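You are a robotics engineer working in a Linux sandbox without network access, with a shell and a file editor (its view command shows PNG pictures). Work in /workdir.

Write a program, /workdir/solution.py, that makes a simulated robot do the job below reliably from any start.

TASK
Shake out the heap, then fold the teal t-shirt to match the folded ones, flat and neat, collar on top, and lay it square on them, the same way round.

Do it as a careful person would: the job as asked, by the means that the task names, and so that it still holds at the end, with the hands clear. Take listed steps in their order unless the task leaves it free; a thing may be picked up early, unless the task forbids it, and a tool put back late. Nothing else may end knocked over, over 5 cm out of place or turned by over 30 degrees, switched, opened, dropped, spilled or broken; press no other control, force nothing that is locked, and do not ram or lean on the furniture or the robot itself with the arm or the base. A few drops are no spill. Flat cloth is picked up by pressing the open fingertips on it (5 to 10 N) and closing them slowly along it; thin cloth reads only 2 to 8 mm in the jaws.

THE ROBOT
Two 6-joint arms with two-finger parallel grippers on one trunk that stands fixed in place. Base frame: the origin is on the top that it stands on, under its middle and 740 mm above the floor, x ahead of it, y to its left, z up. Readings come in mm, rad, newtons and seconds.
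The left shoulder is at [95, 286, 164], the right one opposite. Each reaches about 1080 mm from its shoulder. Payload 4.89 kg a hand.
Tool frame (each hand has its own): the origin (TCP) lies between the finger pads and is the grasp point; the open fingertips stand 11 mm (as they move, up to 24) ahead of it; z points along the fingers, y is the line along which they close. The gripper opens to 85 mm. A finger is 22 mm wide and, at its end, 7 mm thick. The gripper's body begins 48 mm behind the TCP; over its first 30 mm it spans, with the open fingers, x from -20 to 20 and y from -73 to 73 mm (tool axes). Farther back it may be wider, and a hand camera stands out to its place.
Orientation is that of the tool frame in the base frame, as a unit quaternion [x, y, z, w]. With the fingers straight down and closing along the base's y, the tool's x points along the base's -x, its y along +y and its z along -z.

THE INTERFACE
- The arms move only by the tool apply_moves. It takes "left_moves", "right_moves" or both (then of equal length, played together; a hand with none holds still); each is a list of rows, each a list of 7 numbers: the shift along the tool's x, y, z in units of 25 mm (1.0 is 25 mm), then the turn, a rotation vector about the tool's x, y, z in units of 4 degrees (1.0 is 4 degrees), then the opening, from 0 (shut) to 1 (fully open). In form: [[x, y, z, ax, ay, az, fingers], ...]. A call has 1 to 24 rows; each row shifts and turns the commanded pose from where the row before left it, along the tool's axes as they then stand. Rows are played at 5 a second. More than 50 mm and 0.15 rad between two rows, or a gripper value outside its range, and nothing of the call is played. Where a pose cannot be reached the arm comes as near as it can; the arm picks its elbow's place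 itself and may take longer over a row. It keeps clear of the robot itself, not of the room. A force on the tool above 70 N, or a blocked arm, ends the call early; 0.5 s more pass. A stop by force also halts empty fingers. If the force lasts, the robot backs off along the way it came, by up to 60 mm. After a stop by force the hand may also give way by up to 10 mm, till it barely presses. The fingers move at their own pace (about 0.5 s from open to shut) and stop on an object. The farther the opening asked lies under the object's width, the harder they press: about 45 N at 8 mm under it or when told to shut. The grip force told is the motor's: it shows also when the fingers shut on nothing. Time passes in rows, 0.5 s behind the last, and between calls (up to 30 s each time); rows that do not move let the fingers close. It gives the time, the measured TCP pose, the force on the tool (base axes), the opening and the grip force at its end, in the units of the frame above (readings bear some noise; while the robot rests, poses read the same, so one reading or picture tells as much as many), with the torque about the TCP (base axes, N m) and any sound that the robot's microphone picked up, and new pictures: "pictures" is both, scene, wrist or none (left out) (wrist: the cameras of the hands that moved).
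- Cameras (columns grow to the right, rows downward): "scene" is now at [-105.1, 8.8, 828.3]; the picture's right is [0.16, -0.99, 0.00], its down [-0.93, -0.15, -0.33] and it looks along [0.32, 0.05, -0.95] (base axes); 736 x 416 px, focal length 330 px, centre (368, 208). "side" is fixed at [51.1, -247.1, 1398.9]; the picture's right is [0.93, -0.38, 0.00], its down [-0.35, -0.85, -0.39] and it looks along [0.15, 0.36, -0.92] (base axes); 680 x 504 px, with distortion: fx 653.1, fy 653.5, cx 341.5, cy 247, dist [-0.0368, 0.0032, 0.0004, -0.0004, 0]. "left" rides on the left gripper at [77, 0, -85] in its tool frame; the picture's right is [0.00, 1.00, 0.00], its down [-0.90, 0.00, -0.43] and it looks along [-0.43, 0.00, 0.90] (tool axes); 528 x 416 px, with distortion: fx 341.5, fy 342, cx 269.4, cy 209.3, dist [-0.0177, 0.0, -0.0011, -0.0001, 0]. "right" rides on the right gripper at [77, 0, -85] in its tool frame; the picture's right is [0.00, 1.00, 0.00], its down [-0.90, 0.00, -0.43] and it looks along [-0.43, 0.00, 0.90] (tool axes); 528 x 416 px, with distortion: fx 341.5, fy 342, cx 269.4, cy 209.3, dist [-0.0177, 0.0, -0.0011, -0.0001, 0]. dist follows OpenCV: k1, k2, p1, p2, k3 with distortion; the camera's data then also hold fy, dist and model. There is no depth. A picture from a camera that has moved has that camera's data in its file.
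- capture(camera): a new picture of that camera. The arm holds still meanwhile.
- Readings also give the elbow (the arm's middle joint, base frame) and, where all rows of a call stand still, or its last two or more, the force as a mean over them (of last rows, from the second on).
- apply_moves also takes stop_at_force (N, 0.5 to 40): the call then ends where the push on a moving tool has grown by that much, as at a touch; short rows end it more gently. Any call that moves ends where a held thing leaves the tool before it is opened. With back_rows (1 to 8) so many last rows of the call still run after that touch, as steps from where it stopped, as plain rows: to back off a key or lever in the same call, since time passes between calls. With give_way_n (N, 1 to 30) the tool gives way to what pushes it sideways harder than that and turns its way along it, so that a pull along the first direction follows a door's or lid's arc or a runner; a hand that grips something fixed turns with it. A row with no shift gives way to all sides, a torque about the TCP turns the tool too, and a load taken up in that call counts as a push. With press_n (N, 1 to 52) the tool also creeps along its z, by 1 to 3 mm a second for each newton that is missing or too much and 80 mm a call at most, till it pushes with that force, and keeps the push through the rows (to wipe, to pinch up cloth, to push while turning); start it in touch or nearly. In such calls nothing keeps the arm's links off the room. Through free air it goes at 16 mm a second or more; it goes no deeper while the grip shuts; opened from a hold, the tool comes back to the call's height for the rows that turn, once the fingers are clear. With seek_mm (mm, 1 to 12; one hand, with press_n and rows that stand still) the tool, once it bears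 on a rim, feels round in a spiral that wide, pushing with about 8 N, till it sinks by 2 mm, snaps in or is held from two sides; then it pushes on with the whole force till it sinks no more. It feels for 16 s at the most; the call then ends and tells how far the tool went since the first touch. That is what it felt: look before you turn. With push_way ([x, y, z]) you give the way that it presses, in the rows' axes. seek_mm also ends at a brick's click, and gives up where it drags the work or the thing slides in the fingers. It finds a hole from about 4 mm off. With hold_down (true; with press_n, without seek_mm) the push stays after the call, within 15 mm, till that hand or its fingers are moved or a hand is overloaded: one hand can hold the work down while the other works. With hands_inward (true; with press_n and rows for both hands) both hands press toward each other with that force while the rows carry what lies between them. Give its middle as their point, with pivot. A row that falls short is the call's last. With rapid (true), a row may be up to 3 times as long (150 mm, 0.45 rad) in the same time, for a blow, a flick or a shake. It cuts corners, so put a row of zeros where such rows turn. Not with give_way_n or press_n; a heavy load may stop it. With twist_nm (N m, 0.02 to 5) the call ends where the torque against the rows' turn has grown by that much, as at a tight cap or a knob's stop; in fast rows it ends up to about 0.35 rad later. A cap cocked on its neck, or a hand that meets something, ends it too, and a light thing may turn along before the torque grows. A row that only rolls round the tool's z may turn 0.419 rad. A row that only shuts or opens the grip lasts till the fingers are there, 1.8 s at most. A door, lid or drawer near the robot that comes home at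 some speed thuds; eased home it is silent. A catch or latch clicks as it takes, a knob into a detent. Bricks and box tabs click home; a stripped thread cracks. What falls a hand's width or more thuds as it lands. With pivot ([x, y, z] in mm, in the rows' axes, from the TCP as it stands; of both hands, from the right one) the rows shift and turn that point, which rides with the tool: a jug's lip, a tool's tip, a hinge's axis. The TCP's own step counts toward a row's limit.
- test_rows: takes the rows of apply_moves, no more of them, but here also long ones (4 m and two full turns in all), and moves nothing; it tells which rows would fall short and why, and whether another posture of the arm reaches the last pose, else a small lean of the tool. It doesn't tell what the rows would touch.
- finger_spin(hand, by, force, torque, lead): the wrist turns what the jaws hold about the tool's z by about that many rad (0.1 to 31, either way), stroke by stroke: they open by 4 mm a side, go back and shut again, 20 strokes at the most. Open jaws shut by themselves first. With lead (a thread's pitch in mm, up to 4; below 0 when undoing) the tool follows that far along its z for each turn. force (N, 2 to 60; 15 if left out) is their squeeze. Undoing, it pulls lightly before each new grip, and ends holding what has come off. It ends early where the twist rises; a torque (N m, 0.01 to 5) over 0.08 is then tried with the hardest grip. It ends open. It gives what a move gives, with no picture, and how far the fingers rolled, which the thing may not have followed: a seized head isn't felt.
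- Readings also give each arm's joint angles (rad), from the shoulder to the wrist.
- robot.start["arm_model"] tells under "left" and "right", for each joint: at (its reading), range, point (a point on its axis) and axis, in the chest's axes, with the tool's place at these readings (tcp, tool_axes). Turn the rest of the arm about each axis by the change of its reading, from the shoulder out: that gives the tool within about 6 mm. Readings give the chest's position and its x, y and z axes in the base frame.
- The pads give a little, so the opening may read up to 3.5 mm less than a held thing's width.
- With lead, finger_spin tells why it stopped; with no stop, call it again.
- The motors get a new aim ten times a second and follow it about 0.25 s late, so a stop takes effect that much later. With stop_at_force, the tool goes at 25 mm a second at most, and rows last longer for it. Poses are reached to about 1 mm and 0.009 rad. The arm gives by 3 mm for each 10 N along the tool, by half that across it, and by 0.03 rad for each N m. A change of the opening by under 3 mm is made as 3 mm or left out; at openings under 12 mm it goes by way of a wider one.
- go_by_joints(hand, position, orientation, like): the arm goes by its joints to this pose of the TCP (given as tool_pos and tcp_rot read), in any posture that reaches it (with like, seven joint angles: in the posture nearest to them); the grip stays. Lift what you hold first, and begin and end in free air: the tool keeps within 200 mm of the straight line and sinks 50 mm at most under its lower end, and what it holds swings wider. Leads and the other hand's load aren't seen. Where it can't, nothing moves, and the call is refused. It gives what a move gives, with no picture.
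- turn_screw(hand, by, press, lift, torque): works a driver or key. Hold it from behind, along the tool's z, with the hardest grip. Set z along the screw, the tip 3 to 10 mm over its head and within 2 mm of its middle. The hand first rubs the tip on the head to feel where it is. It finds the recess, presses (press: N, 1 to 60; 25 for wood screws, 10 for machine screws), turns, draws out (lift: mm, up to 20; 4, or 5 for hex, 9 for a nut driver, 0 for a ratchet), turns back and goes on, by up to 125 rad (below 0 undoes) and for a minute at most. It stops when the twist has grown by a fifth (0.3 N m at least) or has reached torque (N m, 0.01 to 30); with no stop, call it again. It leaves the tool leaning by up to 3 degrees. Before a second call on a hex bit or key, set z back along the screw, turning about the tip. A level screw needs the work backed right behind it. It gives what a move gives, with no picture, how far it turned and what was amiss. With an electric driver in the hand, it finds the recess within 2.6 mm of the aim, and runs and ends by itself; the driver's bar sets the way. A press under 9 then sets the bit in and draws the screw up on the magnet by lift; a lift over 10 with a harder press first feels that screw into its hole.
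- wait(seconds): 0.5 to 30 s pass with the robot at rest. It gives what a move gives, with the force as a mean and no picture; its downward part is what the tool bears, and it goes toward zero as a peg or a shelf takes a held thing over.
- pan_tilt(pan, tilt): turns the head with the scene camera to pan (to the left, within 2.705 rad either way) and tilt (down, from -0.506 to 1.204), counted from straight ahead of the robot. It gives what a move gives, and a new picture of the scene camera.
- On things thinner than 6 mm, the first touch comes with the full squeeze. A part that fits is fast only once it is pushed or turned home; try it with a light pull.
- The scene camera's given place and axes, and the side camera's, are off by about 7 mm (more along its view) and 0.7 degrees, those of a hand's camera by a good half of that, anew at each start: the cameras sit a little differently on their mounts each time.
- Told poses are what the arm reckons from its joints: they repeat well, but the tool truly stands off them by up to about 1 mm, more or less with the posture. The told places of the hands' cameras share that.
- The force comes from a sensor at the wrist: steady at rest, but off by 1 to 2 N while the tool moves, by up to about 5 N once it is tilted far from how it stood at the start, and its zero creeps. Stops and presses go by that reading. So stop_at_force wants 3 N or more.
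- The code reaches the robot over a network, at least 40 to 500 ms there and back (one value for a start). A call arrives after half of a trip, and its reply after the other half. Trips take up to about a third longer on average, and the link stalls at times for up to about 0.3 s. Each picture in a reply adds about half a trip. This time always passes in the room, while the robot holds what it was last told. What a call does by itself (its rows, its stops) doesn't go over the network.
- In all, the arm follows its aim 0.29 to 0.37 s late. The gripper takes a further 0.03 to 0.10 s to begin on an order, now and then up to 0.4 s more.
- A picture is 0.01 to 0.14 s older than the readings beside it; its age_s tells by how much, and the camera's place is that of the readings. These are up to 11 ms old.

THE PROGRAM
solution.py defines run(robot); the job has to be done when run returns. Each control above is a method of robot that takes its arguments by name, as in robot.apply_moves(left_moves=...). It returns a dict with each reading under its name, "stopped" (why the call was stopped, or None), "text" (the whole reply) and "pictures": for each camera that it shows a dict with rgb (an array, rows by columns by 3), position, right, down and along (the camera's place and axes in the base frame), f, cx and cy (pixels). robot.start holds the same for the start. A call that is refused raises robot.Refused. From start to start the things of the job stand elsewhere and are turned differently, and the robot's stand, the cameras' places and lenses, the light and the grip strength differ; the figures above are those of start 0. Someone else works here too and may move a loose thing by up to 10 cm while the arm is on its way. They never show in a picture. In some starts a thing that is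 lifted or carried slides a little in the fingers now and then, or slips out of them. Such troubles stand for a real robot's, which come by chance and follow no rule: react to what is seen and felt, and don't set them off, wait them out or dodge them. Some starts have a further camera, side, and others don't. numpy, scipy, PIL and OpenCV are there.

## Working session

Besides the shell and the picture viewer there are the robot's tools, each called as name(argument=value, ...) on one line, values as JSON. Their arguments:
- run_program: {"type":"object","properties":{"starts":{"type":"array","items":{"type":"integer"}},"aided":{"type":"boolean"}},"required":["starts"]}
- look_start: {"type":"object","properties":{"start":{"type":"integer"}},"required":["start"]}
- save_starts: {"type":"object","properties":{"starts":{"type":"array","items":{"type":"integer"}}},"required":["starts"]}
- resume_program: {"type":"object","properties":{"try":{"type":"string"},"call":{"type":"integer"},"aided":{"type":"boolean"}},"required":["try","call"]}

Start 0 reads:
clock: 0.0
left_tool_pos: [586.5, 418.0, 340.0]
left_tcp_rot: [0.0, 1.0, 0.0, 0.0]
left_ft_force: [0.0, 0.0, 0.0]
left_torque: [0.0, 0.0, 0.0]
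left_width: 85.1
left_grip_force: 0.0
left_joint angles: [-0.253, 0.042, 0.0, 1.546, 1.587, 1.571, -0.255]
left_elbow: [79.0, 418.0, 588.9]
right_tool_pos: [590.9, -137.0, 273.8]
right_tcp_rot: [0.0, 1.0, 0.0, 0.0]
right_ft_force: [0.0, 0.0, 0.0]
right_torque: [0.0, 0.0, 0.0]
right_width: 85.1
right_grip_force: 0.1
right_joint angles: [0.265, 0.236, 0.0, 1.492, 1.73, 1.571, 0.265]
right_elbow: [154.0, -386.8, 576.9]
chest position: [-0.3, -0.1, 164.0]
chest axes: [[1.0, 0.0, 0.0], [0.0, 1.0, 0.0], [0.0, 0.0, 1.0]]
head pan, tilt: [0.159, 1.239]
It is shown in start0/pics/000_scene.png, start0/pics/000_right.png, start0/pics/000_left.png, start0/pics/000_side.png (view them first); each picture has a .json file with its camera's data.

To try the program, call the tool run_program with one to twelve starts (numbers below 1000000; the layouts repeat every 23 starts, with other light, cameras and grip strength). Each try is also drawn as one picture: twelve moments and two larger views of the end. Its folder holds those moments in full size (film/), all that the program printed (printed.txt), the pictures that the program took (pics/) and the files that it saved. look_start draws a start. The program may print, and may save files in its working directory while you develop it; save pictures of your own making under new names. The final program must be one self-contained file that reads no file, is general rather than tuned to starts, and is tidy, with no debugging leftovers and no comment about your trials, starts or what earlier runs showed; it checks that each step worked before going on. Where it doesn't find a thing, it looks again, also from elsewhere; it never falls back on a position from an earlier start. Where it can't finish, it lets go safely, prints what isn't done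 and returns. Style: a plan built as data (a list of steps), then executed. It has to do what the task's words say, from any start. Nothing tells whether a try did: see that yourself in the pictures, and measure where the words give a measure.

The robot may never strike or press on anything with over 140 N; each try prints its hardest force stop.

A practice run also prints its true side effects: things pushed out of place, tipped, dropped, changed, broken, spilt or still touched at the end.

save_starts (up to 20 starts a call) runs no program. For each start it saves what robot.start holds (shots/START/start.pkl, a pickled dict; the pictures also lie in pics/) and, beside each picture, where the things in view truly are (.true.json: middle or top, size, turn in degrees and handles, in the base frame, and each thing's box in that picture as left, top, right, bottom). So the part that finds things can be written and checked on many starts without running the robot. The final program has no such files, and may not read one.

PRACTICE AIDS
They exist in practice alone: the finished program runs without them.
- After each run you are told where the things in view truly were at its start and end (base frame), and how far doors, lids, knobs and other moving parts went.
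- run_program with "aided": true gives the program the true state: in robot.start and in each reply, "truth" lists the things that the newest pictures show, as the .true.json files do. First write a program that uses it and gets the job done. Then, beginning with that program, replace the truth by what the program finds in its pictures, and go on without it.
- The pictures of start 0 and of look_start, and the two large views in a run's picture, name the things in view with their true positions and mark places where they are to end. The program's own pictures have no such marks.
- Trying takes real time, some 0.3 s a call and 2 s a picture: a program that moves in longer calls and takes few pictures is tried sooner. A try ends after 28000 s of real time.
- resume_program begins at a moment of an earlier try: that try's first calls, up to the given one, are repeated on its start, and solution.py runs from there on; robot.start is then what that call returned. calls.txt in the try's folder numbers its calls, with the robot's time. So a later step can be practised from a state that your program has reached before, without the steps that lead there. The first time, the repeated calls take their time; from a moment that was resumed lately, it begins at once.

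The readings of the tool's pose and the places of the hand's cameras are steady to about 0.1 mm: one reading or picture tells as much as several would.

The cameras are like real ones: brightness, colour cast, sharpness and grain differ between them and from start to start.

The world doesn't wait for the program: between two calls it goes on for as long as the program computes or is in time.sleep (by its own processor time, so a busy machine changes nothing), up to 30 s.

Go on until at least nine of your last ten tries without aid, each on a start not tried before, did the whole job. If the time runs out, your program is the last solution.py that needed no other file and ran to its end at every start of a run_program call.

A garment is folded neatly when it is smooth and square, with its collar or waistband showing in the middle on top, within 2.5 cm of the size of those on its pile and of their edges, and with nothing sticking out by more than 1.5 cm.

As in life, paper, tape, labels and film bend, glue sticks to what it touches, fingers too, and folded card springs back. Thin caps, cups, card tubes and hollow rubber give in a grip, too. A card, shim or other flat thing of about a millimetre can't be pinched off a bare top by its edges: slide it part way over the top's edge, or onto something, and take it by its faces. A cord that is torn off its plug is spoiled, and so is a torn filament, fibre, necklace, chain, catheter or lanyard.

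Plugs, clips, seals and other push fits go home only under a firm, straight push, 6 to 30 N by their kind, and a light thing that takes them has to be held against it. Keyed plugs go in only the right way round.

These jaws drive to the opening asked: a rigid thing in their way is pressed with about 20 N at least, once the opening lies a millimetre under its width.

```bash
cd /workdir; ls -laR . | head -50; cat start0/pics/*.json; nproc; free -g; python3 -c "import cv2, scipy, numpy; print(cv2.__version__, scipy.__version__, numpy.__version__)"
```

```text
.:
total 16
drwxr-xr-x  4 agent agent 4096 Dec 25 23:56 .
drwxr-xr-x 22 root  root  4096 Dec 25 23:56 ..
drwxr-xr-x  2 agent agent 4096 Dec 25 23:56 pics
drwxr-xr-x  3 agent agent 4096 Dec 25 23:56 start0

./pics:
total 8
drwxr-xr-x 2 agent agent 4096 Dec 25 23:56 .
drwxr-xr-x 4 agent agent 4096 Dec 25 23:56 ..

./start0:
total 12
drwxr-xr-x 3 agent agent 4096 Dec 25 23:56 .
drwxr-xr-x 4 agent agent 4096 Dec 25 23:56 ..
drwxr-xr-x 2 agent agent 4096 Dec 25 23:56 pics

./start0/pics:
total 1448
drwxr-xr-x 2 agent agent   4096 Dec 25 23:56 .
drwxr-xr-x 3 agent agent   4096 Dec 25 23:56 ..
-rw-r--r-- 1 agent agent    270 Jan  1  1970 000_left.json
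-rw-r--r-- 1 agent agent 237697 Jan  1  1970 000_left.png
-rw-r--r-- 1 agent agent    271 Jan  1  1970 000_right.json
-rw-r--r-- 1 agent agent 271542 Jan  1  1970 000_right.png
-rw-r--r-- 1 agent agent    194 Jan  1  1970 000_scene.json
-rw-r--r-- 1 agent agent 450398 Jan  1  1970 000_scene.png
-rw-r--r-- 1 agent agent    274 Jan  1  1970 000_side.json
-rw-r--r-- 1 agent agent 488878 Jan  1  1970 000_side.png
{"position": [510.4, 419.0, 424.7], "right": [-0.0021, 1.0, -0.0007], "down": [0.9031, 0.0022, 0.4294], "along": [0.4294, 0.0002, -0.9031], "f": 341.5, "cx": 269.4, "cy": 209.3, "fy": 342.0, "dist": [-0.0177, 0.0, -0.0011, -0.0001, 0], "model": "radial", "age_s": 0.037}{"position": [514.7, -137.2, 356.8], "right": [-0.0033, 1.0, -0.0006], "down": [0.9024, 0.0032, 0.4309], "along": [0.4309, 0.0008, -0.9024], "f": 341.5, "cx": 269.4, "cy": 209.3, "fy": 342.0, "dist": [-0.0177, 0.0, -0.0011, -0.0001, 0], "model": "radial", "age_s": 0.027}{"position": [-105.1, 8.8, 828.3], "right": [0.1581, -0.9874, 0.0], "down": [-0.9336, -0.1495, -0.3256], "along": [0.3215, 0.0515, -0.9455], "f": 330.3, "cx": 368.0, "cy": 208.0, "age_s": 0.032}{"position": [51.1, -247.1, 1398.9], "right": [0.9259, -0.3778, 0.0], "down": [-0.3474, -0.8513, -0.3932], "along": [0.1485, 0.364, -0.9195], "f": 653.1, "cx": 341.5, "cy": 247.0, "fy": 653.5, "dist": [-0.0368, 0.0032, 0.0004, -0.0004, 0], "model": "radial", "age_s": 0.079}2
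               total        used        free      shared  buff/cache   available
Mem:               3           0           3           0           0           3
Swap:              0           0           0
4.12.0 1.16.1 2.3.5
```

View /workdir/start0/pics/000_scene.png

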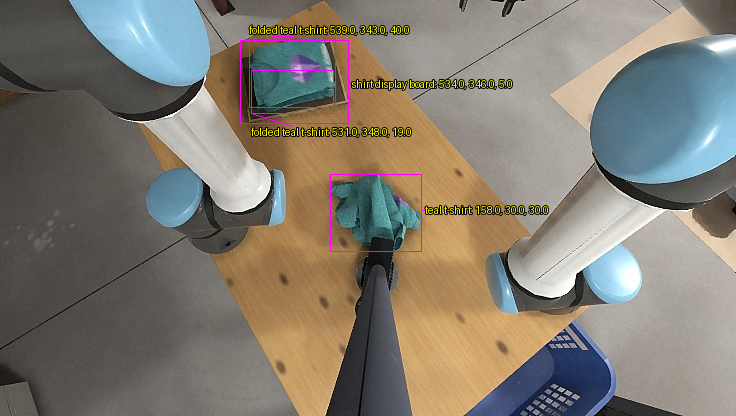

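View /workdir/start0/pics/000_side.png

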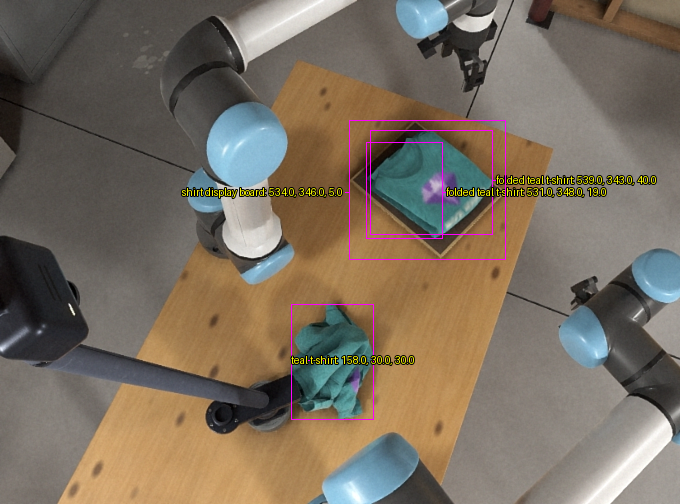

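View /workdir/start0/pics/000_left.png

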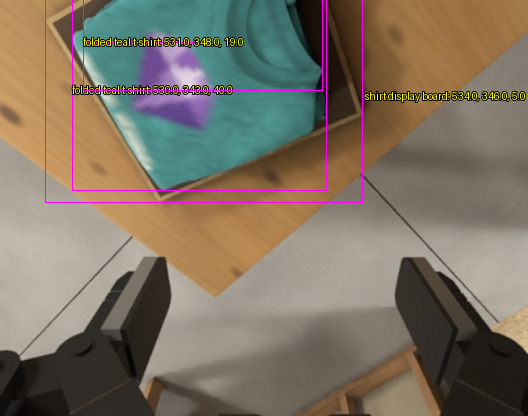

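View /workdir/start0/pics/000_right.png

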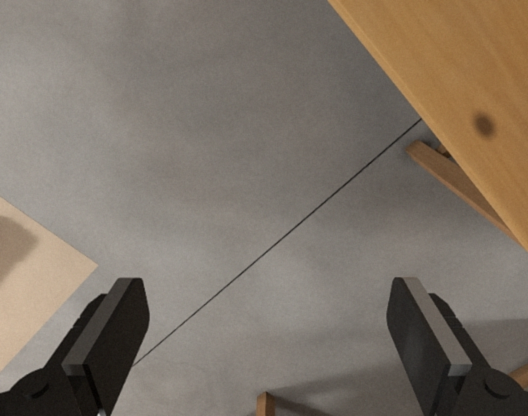

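save_starts(starts=[0,1,2,3,4,5,6,7,8,9,10,11,12,13,14,15,16,17,18,19])

```text
shots/0: start.pkl, pics/000_scene.true.json, pics/000_right.true.json, pics/000_left.true.json, pics/000_side.true.json
shots/1: start.pkl, pics/000_scene.true.json, pics/000_right.true.json, pics/000_left.true.json, pics/000_side.true.json
shots/2: start.pkl, pics/000_scene.true.json, pics/000_right.true.json, pics/000_left.true.json, pics/000_side.true.json
shots/3: start.pkl, pics/000_scene.true.json, pics/000_right.true.json, pics/000_left.true.json, pics/000_side.true.json
shots/4: start.pkl, pics/000_scene.true.json, pics/000_right.true.json, pics/000_left.true.json, pics/000_side.true.json
shots/5: start.pkl, pics/000_scene.true.json, pics/000_right.true.json, pics/000_left.true.json, pics/000_side.true.json
shots/6: start.pkl, pics/000_scene.true.json, pics/000_right.true.json, pics/000_left.true.json, pics/000_side.true.json
shots/7: start.pkl, pics/000_scene.true.json, pics/000_right.true.json, pics/000_left.true.json, pics/000_side.true.json
shots/8: start.pkl, pics/000_scene.true.json, pics/000_right.true.json, pics/000_left.true.json, pics/000_side.true.json
shots/9: start.pkl, pics/000_scene.true.json, pics/000_right.true.json, pics/000_left.true.json, pics/000_side.true.json
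shots/10: start.pkl, pics/000_scene.true.json, pics/000_right.true.json, pics/000_left.true.json, pics/000_side.true.json
shots/11: start.pkl, pics/000_scene.true.json, pics/000_right.true.json, pics/000_left.true.json, pics/000_side.true.json
shots/12: start.pkl, pics/000_scene.true.json, pics/000_right.true.json, pics/000_left.true.json, pics/000_side.true.json
shots/13: start.pkl, pics/000_scene.true.json, pics/000_right.true.json, pics/000_left.true.json, pics/000_side.true.json
shots/14: start.pkl, pics/000_scene.true.json, pics/000_right.true.json, pics/000_left.true.json, pics/000_side.true.json
shots/15: start.pkl, pics/000_scene.true.json, pics/000_right.true.json, pics/000_left.true.json, pics/000_side.true.json
shots/16: start.pkl, pics/000_scene.true.json, pics/000_right.true.json, pics/000_left.true.json, pics/000_side.true.json
shots/17: start.pkl, pics/000_scene.true.json, pics/000_right.true.json, pics/000_left.true.json, pics/000_side.true.json
shots/18: start.pkl, pics/000_scene.true.json, pics/000_right.true.json, pics/000_left.true.json, pics/000_side.true.json
shots/19: start.pkl, pics/000_scene.true.json, pics/000_right.true.json, pics/000_left.true.json, pics/000_side.true.json
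```

save_starts(starts=[20,21,22,23,24,25,26,27])

```text
shots/20: start.pkl, pics/000_scene.true.json, pics/000_right.true.json, pics/000_left.true.json, pics/000_side.true.json
shots/21: start.pkl, pics/000_scene.true.json, pics/000_right.true.json, pics/000_left.true.json, pics/000_side.true.json
shots/22: start.pkl, pics/000_scene.true.json, pics/000_right.true.json, pics/000_left.true.json, pics/000_side.true.json
shots/23: start.pkl, pics/000_scene.true.json, pics/000_right.true.json, pics/000_left.true.json, pics/000_side.true.json
shots/24: start.pkl, pics/000_scene.true.json, pics/000_right.true.json, pics/000_left.true.json, pics/000_side.true.json
shots/25: start.pkl, pics/000_scene.true.json, pics/000_right.true.json, pics/000_left.true.json, pics/000_side.true.json
shots/26: start.pkl, pics/000_scene.true.json, pics/000_right.true.json, pics/000_left.true.json, pics/000_side.true.json
shots/27: start.pkl, pics/000_scene.true.json, pics/000_right.true.json, pics/000_left.true.json, pics/000_side.true.json
```

```bash
cd /workdir; ls shots/0 shots/0/pics; cat shots/0/pics/000_scene.true.json; echo; python3 -c "
import pickle
d=pickle.load(open('shots/0/start.pkl','rb'))
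for k,v in d.items():
    if k=='pictures':
        for c,p in v.items(): print(c,{a:(b if a!='rgb' else b.shape) for a,b in p.items()})
    else: print(k,':',v)
"; pip list 2>/dev/null; which gcc g++ cc clang
```

```text
shots/0:
pics
start.pkl

shots/0/pics:
000_left.json
000_left.png
000_left.true.json
000_right.json
000_right.png
000_right.true.json
000_scene.json
000_scene.png
000_scene.true.json
000_side.json
000_side.png
000_side.true.json
{"time_s": 0.0, "things": [{"name": "teal t-shirt", "centre": [158.0, 30.0, 30.0], "corners": [[180.0, -86.0, 6.0], [247.0, 78.0, 9.0], [198.0, 158.0, 15.0], [60.0, -11.0, 13.0]], "top_z": 88.0, "own_corners": [[140.0, 109.0, 2.0], [128.0, 27.0, 5.0], [77.0, 1.0, 1.0], [211.0, 121.0, 1.0]], "lies_open": 0.18, "neck": [184.0, -68.0, 9.0], "box": [330, 174, 421, 251]}, {"name": "folded teal t-shirt", "centre": [539.0, 343.0, 40.0], "size": [215.0, 244.0, 21.0], "yaw": 25.0, "tilt": 0, "foot_top_z": [30.0, 50.0], "box": [249, 37, 335, 107]}, {"name": "folded teal t-shirt", "centre": [531.0, 348.0, 19.0], "size": [215.0, 244.0, 21.0], "yaw": 22.0, "tilt": 0, "foot_top_z": [7.0, 31.0], "box": [251, 70, 333, 113]}, {"name": "shirt display board", "centre": [534.0, 346.0, 5.0], "size": [240.0, 290.0, 9.0], "yaw": 24.0, "tilt": 0, "foot_top_z": [0.0, 9.0], "box": [240, 40, 348, 123]}]}
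stopped : None
text : clock: 0.0
left_tool_pos: [586.5, 418.0, 340.0]
left_tcp_rot: [0.0, 1.0, 0.0, 0.0]
left_ft_force: [0.0, 0.0, 0.0]
left_torque: [0.0, 0.0, 0.0]
left_width: 85.1
left_grip_force: 0.0
left_joint angles: [-0.253, 0.042, 0.0, 1.546, 1.587, 1.571, -0.255]
left_elbow: [79.0, 418.0, 588.9]
right_tool_pos: [590.9, -137.0, 273.8]
right_tcp_rot: [0.0, 1.0, 0.0, 0.0]
right_ft_force: [0.0, 0.0, 0.0]
right_torque: [0.0, 0.0, 0.0]
right_width: 85.1
right_grip_force: 0.1
right_joint angles: [0.265, 0.236, 0.0, 1.492, 1.73, 1.571, 0.265]
right_elbow: [154.0, -386.8, 576.9]
chest position: [-0.3, -0.1, 164.0]
chest axes: [[1.0, 0.0, 0.0], [0.0, 1.0, 0.0], [0.0, 0.0, 1.0]]
head pan, tilt: [0.159, 1.239]
clock : 0.0
left_tool_pos : [586.5, 418.0, 340.0]
left_tcp_rot : [0.0, 1.0, 0.0, 0.0]
left_ft_force : [0.0, 0.0, 0.0]
left_torque : [0.0, 0.0, 0.0]
left_width : 85.1
left_grip_force : 0.0
left_joint angles : [-0.253, 0.042, 0.0, 1.546, 1.587, 1.571, -0.255]
left_elbow : [79.0, 418.0, 588.9]
right_tool_pos : [590.9, -137.0, 273.8]
right_tcp_rot : [0.0, 1.0, 0.0, 0.0]
right_ft_force : [0.0, 0.0, 0.0]
right_torque : [0.0, 0.0, 0.0]
right_width : 85.1
right_grip_force : 0.1
right_joint angles : [0.265, 0.236, 0.0, 1.492, 1.73, 1.571, 0.265]
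right_elbow : [154.0, -386.8, 576.9]
chest position : [-0.3, -0.1, 164.0]
chest axes : [[1.0, 0.0, 0.0], [0.0, 1.0, 0.0], [0.0, 0.0, 1.0]]
head pan, tilt : [0.159, 1.239]
scene {'position': array([-105.1,    8.8,  828.3]), 'right': array([ 0.1581, -0.9874,  0.    ]), 'down': array([-0.9336, -0.1495, -0.3256]), 'along': array([ 0.3215,  0.0515, -0.9455]), 'f': 330.3, 'cx': 368.0, 'cy': 208.0, 'age_s': 0.032, 'rgb': (416, 736, 3)}
right {'position': array([ 514.7, -137.2,  356.8]), 'right': array([-3.3e-03,  1.0e+00, -6.0e-04]), 'down': array([0.9024, 0.0032, 0.4309]), 'along': array([ 4.309e-01,  8.000e-04, -9.024e-01]), 'f': 341.5, 'cx': 269.4, 'cy': 209.3, 'fy': 342.0, 'dist': array([-0.0177,  0.    , -0.0011, -0.0001,  0.    ]), 'model': 'radial', 'age_s': 0.027, 'rgb': (416, 528, 3)}
left {'position': array([510.4, 419. , 424.7]), 'right': array([-2.1e-03,  1.0e+00, -7.0e-04]), 'down': array([0.9031, 0.0022, 0.4294]), 'along': array([ 4.294e-01,  2.000e-04, -9.031e-01]), 'f': 341.5, 'cx': 269.4, 'cy': 209.3, 'fy': 342.0, 'dist': array([-0.0177,  0.    , -0.0011, -0.0001,  0.    ]), 'model': 'radial', 'age_s': 0.037, 'rgb': (416, 528, 3)}
side {'position': array([  51.1, -247.1, 1398.9]), 'right': array([ 0.9259, -0.3778,  0.    ]), 'down': array([-0.3474, -0.8513, -0.3932]), 'along': array([ 0.1485,  0.364 , -0.9195]), 'f': 653.1, 'cx': 341.5, 'cy': 247.0, 'fy': 653.5, 'dist': array([-0.0368,  0.0032,  0.0004, -0.0004,  0.    ]), 'model': 'radial', 'age_s': 0.079, 'rgb': (504, 680, 3)}
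arm_model : {'left': {'at': [-0.25377, 0.04119, 0.0, 1.54584, 1.58616, 1.57062, -0.25412], 'range': [[-2.96706, 2.96706], [-1.65806, 1.95477], [0.0, 0.0], [0.03491, 2.86234], [-1.15192, 4.76475], [-2.96706, 2.96706], [-3.05433, 3.05433]], 'point': [[60.0, 420.0, 0.0], [94.6, 286.4, 0.0], [94.6, 286.4, 0.0], [78.7, 417.6, 424.7], [458.1, 516.0, 418.3], [490.0, 393.1, 418.3], [586.7, 418.2, 318.3]], 'axis': [[0.0, 0.0, -1.0], [-0.2511, 0.968, 0.0], [0.0, 0.0, 0.0], [-0.2511, 0.968, 0.0], [0.2511, -0.968, 0.0], [0.968, 0.2511, -0.0009], [0.0008, 0.0004, 1.0]], 'slides': [False, False, False, False, False, False, False], 'tcp': [586.6, 418.1, 176.2], 'tool_axes': [[-1.0, 0.0003, 0.0008], [0.0003, 1.0, -0.0004], [-0.0008, -0.0004, -1.0]]}, 'right': {'at': [0.26529, 0.23579, 0.0, 1.49278, 1.72927, 1.57115, 0.26442], 'range': [[-2.96706, 2.96706], [-1.65806, 1.95477], [0.0, 0.0], [0.03491, 2.86234], [-1.15192, 4.76475], [-2.96706, 2.96706], [-3.05433, 3.05433]], 'point': [[60.0, -420.0, 0.0], [23.8, -286.8, 0.0], [23.8, -286.8, 0.0], [154.0, -387.2, 413.3], [527.6, -285.7, 351.7], [494.3, -163.2, 351.7], [590.9, -137.0, 251.7]], 'axis': [[0.0, 0.0, 1.0], [-0.2622, 0.965, 0.0], [0.0, 0.0, 0.0], [-0.2622, 0.965, 0.0], [0.2622, -0.965, 0.0], [-0.965, -0.2622, -0.0006], [0.0007, -0.0003, -1.0]], 'slides': [False, False, False, False, False, False, False], 'tcp': [591.0, -137.0, 109.7], 'tool_axes': [[-1.0, -0.0008, -0.0007], [-0.0008, 1.0, -0.0003], [0.0007, -0.0003, -1.0]]}}which: no gcc in (/usr/local/sbin:/usr/local/bin:/usr/sbin:/usr/bin:/sbin:/bin)
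which: no g++ in (/usr/local/sbin:/usr/local/bin:/usr/sbin:/usr/bin:/sbin:/bin)
which: no cc in (/usr/local/sbin:/usr/local/bin:/usr/sbin:/usr/bin:/sbin:/bin)
which: no clang in (/usr/local/sbin:/usr/local/bin:/usr/sbin:/usr/bin:/sbin:/bin)
```

```bash
cd /workdir; mkdir -p dev; cat > dev/mont.py <<'E'
import sys, cv2, numpy as np
def mont(files, out, cols=2, scale=1.0, labels=None):
    ims=[cv2.imread(f) if isinstance(f,str) else f for f in files]
    ims=[cv2.resize(i,None,fx=scale,fy=scale,interpolation=cv2.INTER_AREA if scale<1 else cv2.INTER_CUBIC) for i in ims]
    h=max(i.shape[0] for i in ims); w=max(i.shape[1] for i in ims)
    rows=(len(ims)+cols-1)//cols
    M=np.zeros((rows*h,cols*w,3),np.uint8)
    for k,i in enumerate(ims):
        r,c=divmod(k,cols); M[r*h:r*h+i.shape[0],c*w:c*w+i.shape[1]]=i
        lab=labels[k] if labels else (files[k][-32:] if isinstance(files[k],str) else str(k))
        cv2.putText(M,lab,(c*w+4,r*h+14),cv2.FONT_HERSHEY_SIMPLEX,0.45,(0,255,255),1)
    cv2.imwrite(out,M)
if __name__=='__main__':
    mont(sys.argv[4:],sys.argv[1],int(sys.argv[2]),float(sys.argv[3]))
E
python3 dev/mont.py dev/a.png 3 0.85 $(for i in 0 1 2 3 4 5 6 7 8 9 10 11; do echo shots/$i/pics/000_scene.png; done)
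python3 dev/mont.py dev/b.png 3 0.85 $(for i in 12 13 14 15 16 17 18 19 20 21 22 23; do echo shots/$i/pics/000_scene.png; done)
python3 - <<'E'
import json,pickle
for i in range(28):
    d=pickle.load(open(f'/workdir/shots/{i}/start.pkl','rb'))
    t=json.load(open(f'/workdir/shots/{i}/pics/000_scene.true.json'))
    print(i,d['chest position'],d['head pan, tilt'],list(d['pictures']), d['left_tool_pos'],d['right_tool_pos'])
E
```

```text
0 [-0.3, -0.1, 164.0] [0.159, 1.239] ['scene', 'right', 'left', 'side'] [586.5, 418.0, 340.0] [590.9, -137.0, 273.8]
1 [0.1, 0.0, 164.0] [-0.527, 1.127] ['scene', 'right', 'left', 'side'] [472.4, -44.5, 288.8] [452.7, -491.6, 289.8]
2 [0.0, -0.1, 164.0] [-0.501, 1.201] ['scene', 'right', 'left', 'side'] [605.7, 471.4, 298.8] [533.6, -173.9, 350.2]
3 [-0.1, 0.0, 163.9] [0.126, 1.033] ['scene', 'right', 'left', 'side'] [547.1, 385.3, 365.6] [554.5, -87.2, 309.5]
4 [-0.1, 0.1, 164.0] [-0.728, 1.183] ['scene', 'right', 'left', 'side'] [554.5, 84.4, 321.0] [656.8, -428.6, 307.1]
5 [0.0, -0.1, 163.9] [-0.18, 1.11] ['scene', 'right', 'left', 'side'] [387.5, -27.5, 336.7] [411.9, -485.1, 313.9]
6 [-0.0, 0.1, 163.9] [0.339, 1.148] ['scene', 'right', 'left', 'side'] [426.9, 628.9, 290.7] [388.2, 3.0, 352.8]
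7 [-0.1, 0.1, 164.0] [0.209, 1.115] ['scene', 'right', 'left', 'side'] [495.2, 340.4, 281.6] [555.3, -81.2, 369.8]
8 [-0.0, 0.1, 164.1] [0.175, 1.08] ['scene', 'right', 'left', 'side'] [491.6, 271.0, 266.1] [537.0, -160.0, 275.7]
9 [0.0, 0.2, 164.0] [-0.522, 1.107] ['scene', 'right', 'left', 'side'] [603.0, 309.5, 294.5] [506.7, -241.3, 279.5]
10 [-0.2, -0.2, 164.0] [-0.003, 1.216] ['scene', 'right', 'left', 'side'] [584.7, 294.7, 363.2] [524.0, -199.5, 354.7]
11 [0.0, 0.0, 163.8] [-0.265, 1.183] ['scene', 'right', 'left', 'side'] [547.4, 124.1, 267.2] [544.4, -379.6, 346.6]
12 [-0.1, -0.1, 164.0] [-0.627, 0.937] ['scene', 'right', 'left', 'side'] [558.9, 50.8, 310.3] [557.9, -369.3, 359.2]
13 [0.1, -0.0, 164.0] [-0.127, 1.134] ['scene', 'right', 'left', 'side'] [559.9, 34.7, 263.9] [418.5, -423.7, 363.5]
14 [0.0, -0.0, 164.2] [-0.222, 1.126] ['scene', 'right', 'left', 'side'] [567.2, 223.5, 262.1] [601.4, -269.7, 285.7]
15 [-0.1, 0.2, 163.9] [0.536, 1.201] ['scene', 'right', 'left', 'side'] [595.2, 256.8, 345.9] [527.4, -190.8, 334.0]
16 [-0.1, 0.1, 163.9] [0.466, 1.201] ['scene', 'right', 'left', 'side'] [601.4, 296.1, 342.7] [529.9, -183.3, 362.1]
17 [0.0, 0.1, 163.9] [-0.143, 1.182] ['scene', 'right', 'left', 'side'] [550.8, 434.1, 293.8] [545.8, -129.4, 355.2]
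18 [0.0, 0.1, 164.0] [0.061, 1.161] ['scene', 'right', 'left', 'side'] [587.0, 283.0, 276.0] [532.3, -177.5, 270.4]
19 [-0.2, 0.1, 164.0] [0.026, 1.073] ['scene', 'right', 'left', 'side'] [554.2, 376.2, 299.5] [464.8, -95.0, 360.6]
20 [-0.1, 0.3, 163.9] [-0.276, 1.166] ['scene', 'right', 'left', 'side'] [546.1, 128.7, 306.5] [553.1, -410.3, 333.1]
21 [-0.2, 0.0, 164.1] [0.084, 1.127] ['scene', 'right', 'left', 'side'] [464.1, 98.4, 365.4] [655.9, -415.6, 309.4]
22 [-0.1, -0.0, 163.8] [0.841, 1.201] ['scene', 'right', 'left', 'side'] [450.6, 510.1, 276.0] [388.5, 1.8, 352.6]
23 [0.1, 0.1, 164.0] [0.148, 1.237] ['scene', 'right', 'left', 'side'] [570.3, 390.3, 266.5] [466.5, -88.4, 361.1]
24 [0.1, 0.1, 164.0] [-0.316, 1.089] ['scene', 'right', 'left', 'side'] [388.0, -19.0, 353.4] [490.3, -506.7, 370.1]
25 [-0.2, 0.1, 164.1] [0.152, 1.203] ['scene', 'right', 'left', 'side'] [626.6, 328.8, 284.8] [555.9, -73.1, 316.0]
26 [-0.1, 0.1, 164.1] [0.03, 1.107] ['scene', 'right', 'left', 'side'] [563.6, 385.2, 314.3] [581.9, -147.9, 311.4]
27 [0.1, 0.1, 164.0] [-0.075, 1.119] ['scene', 'right', 'left', 'side'] [531.3, 182.6, 352.2] [556.1, -342.3, 321.6]
```

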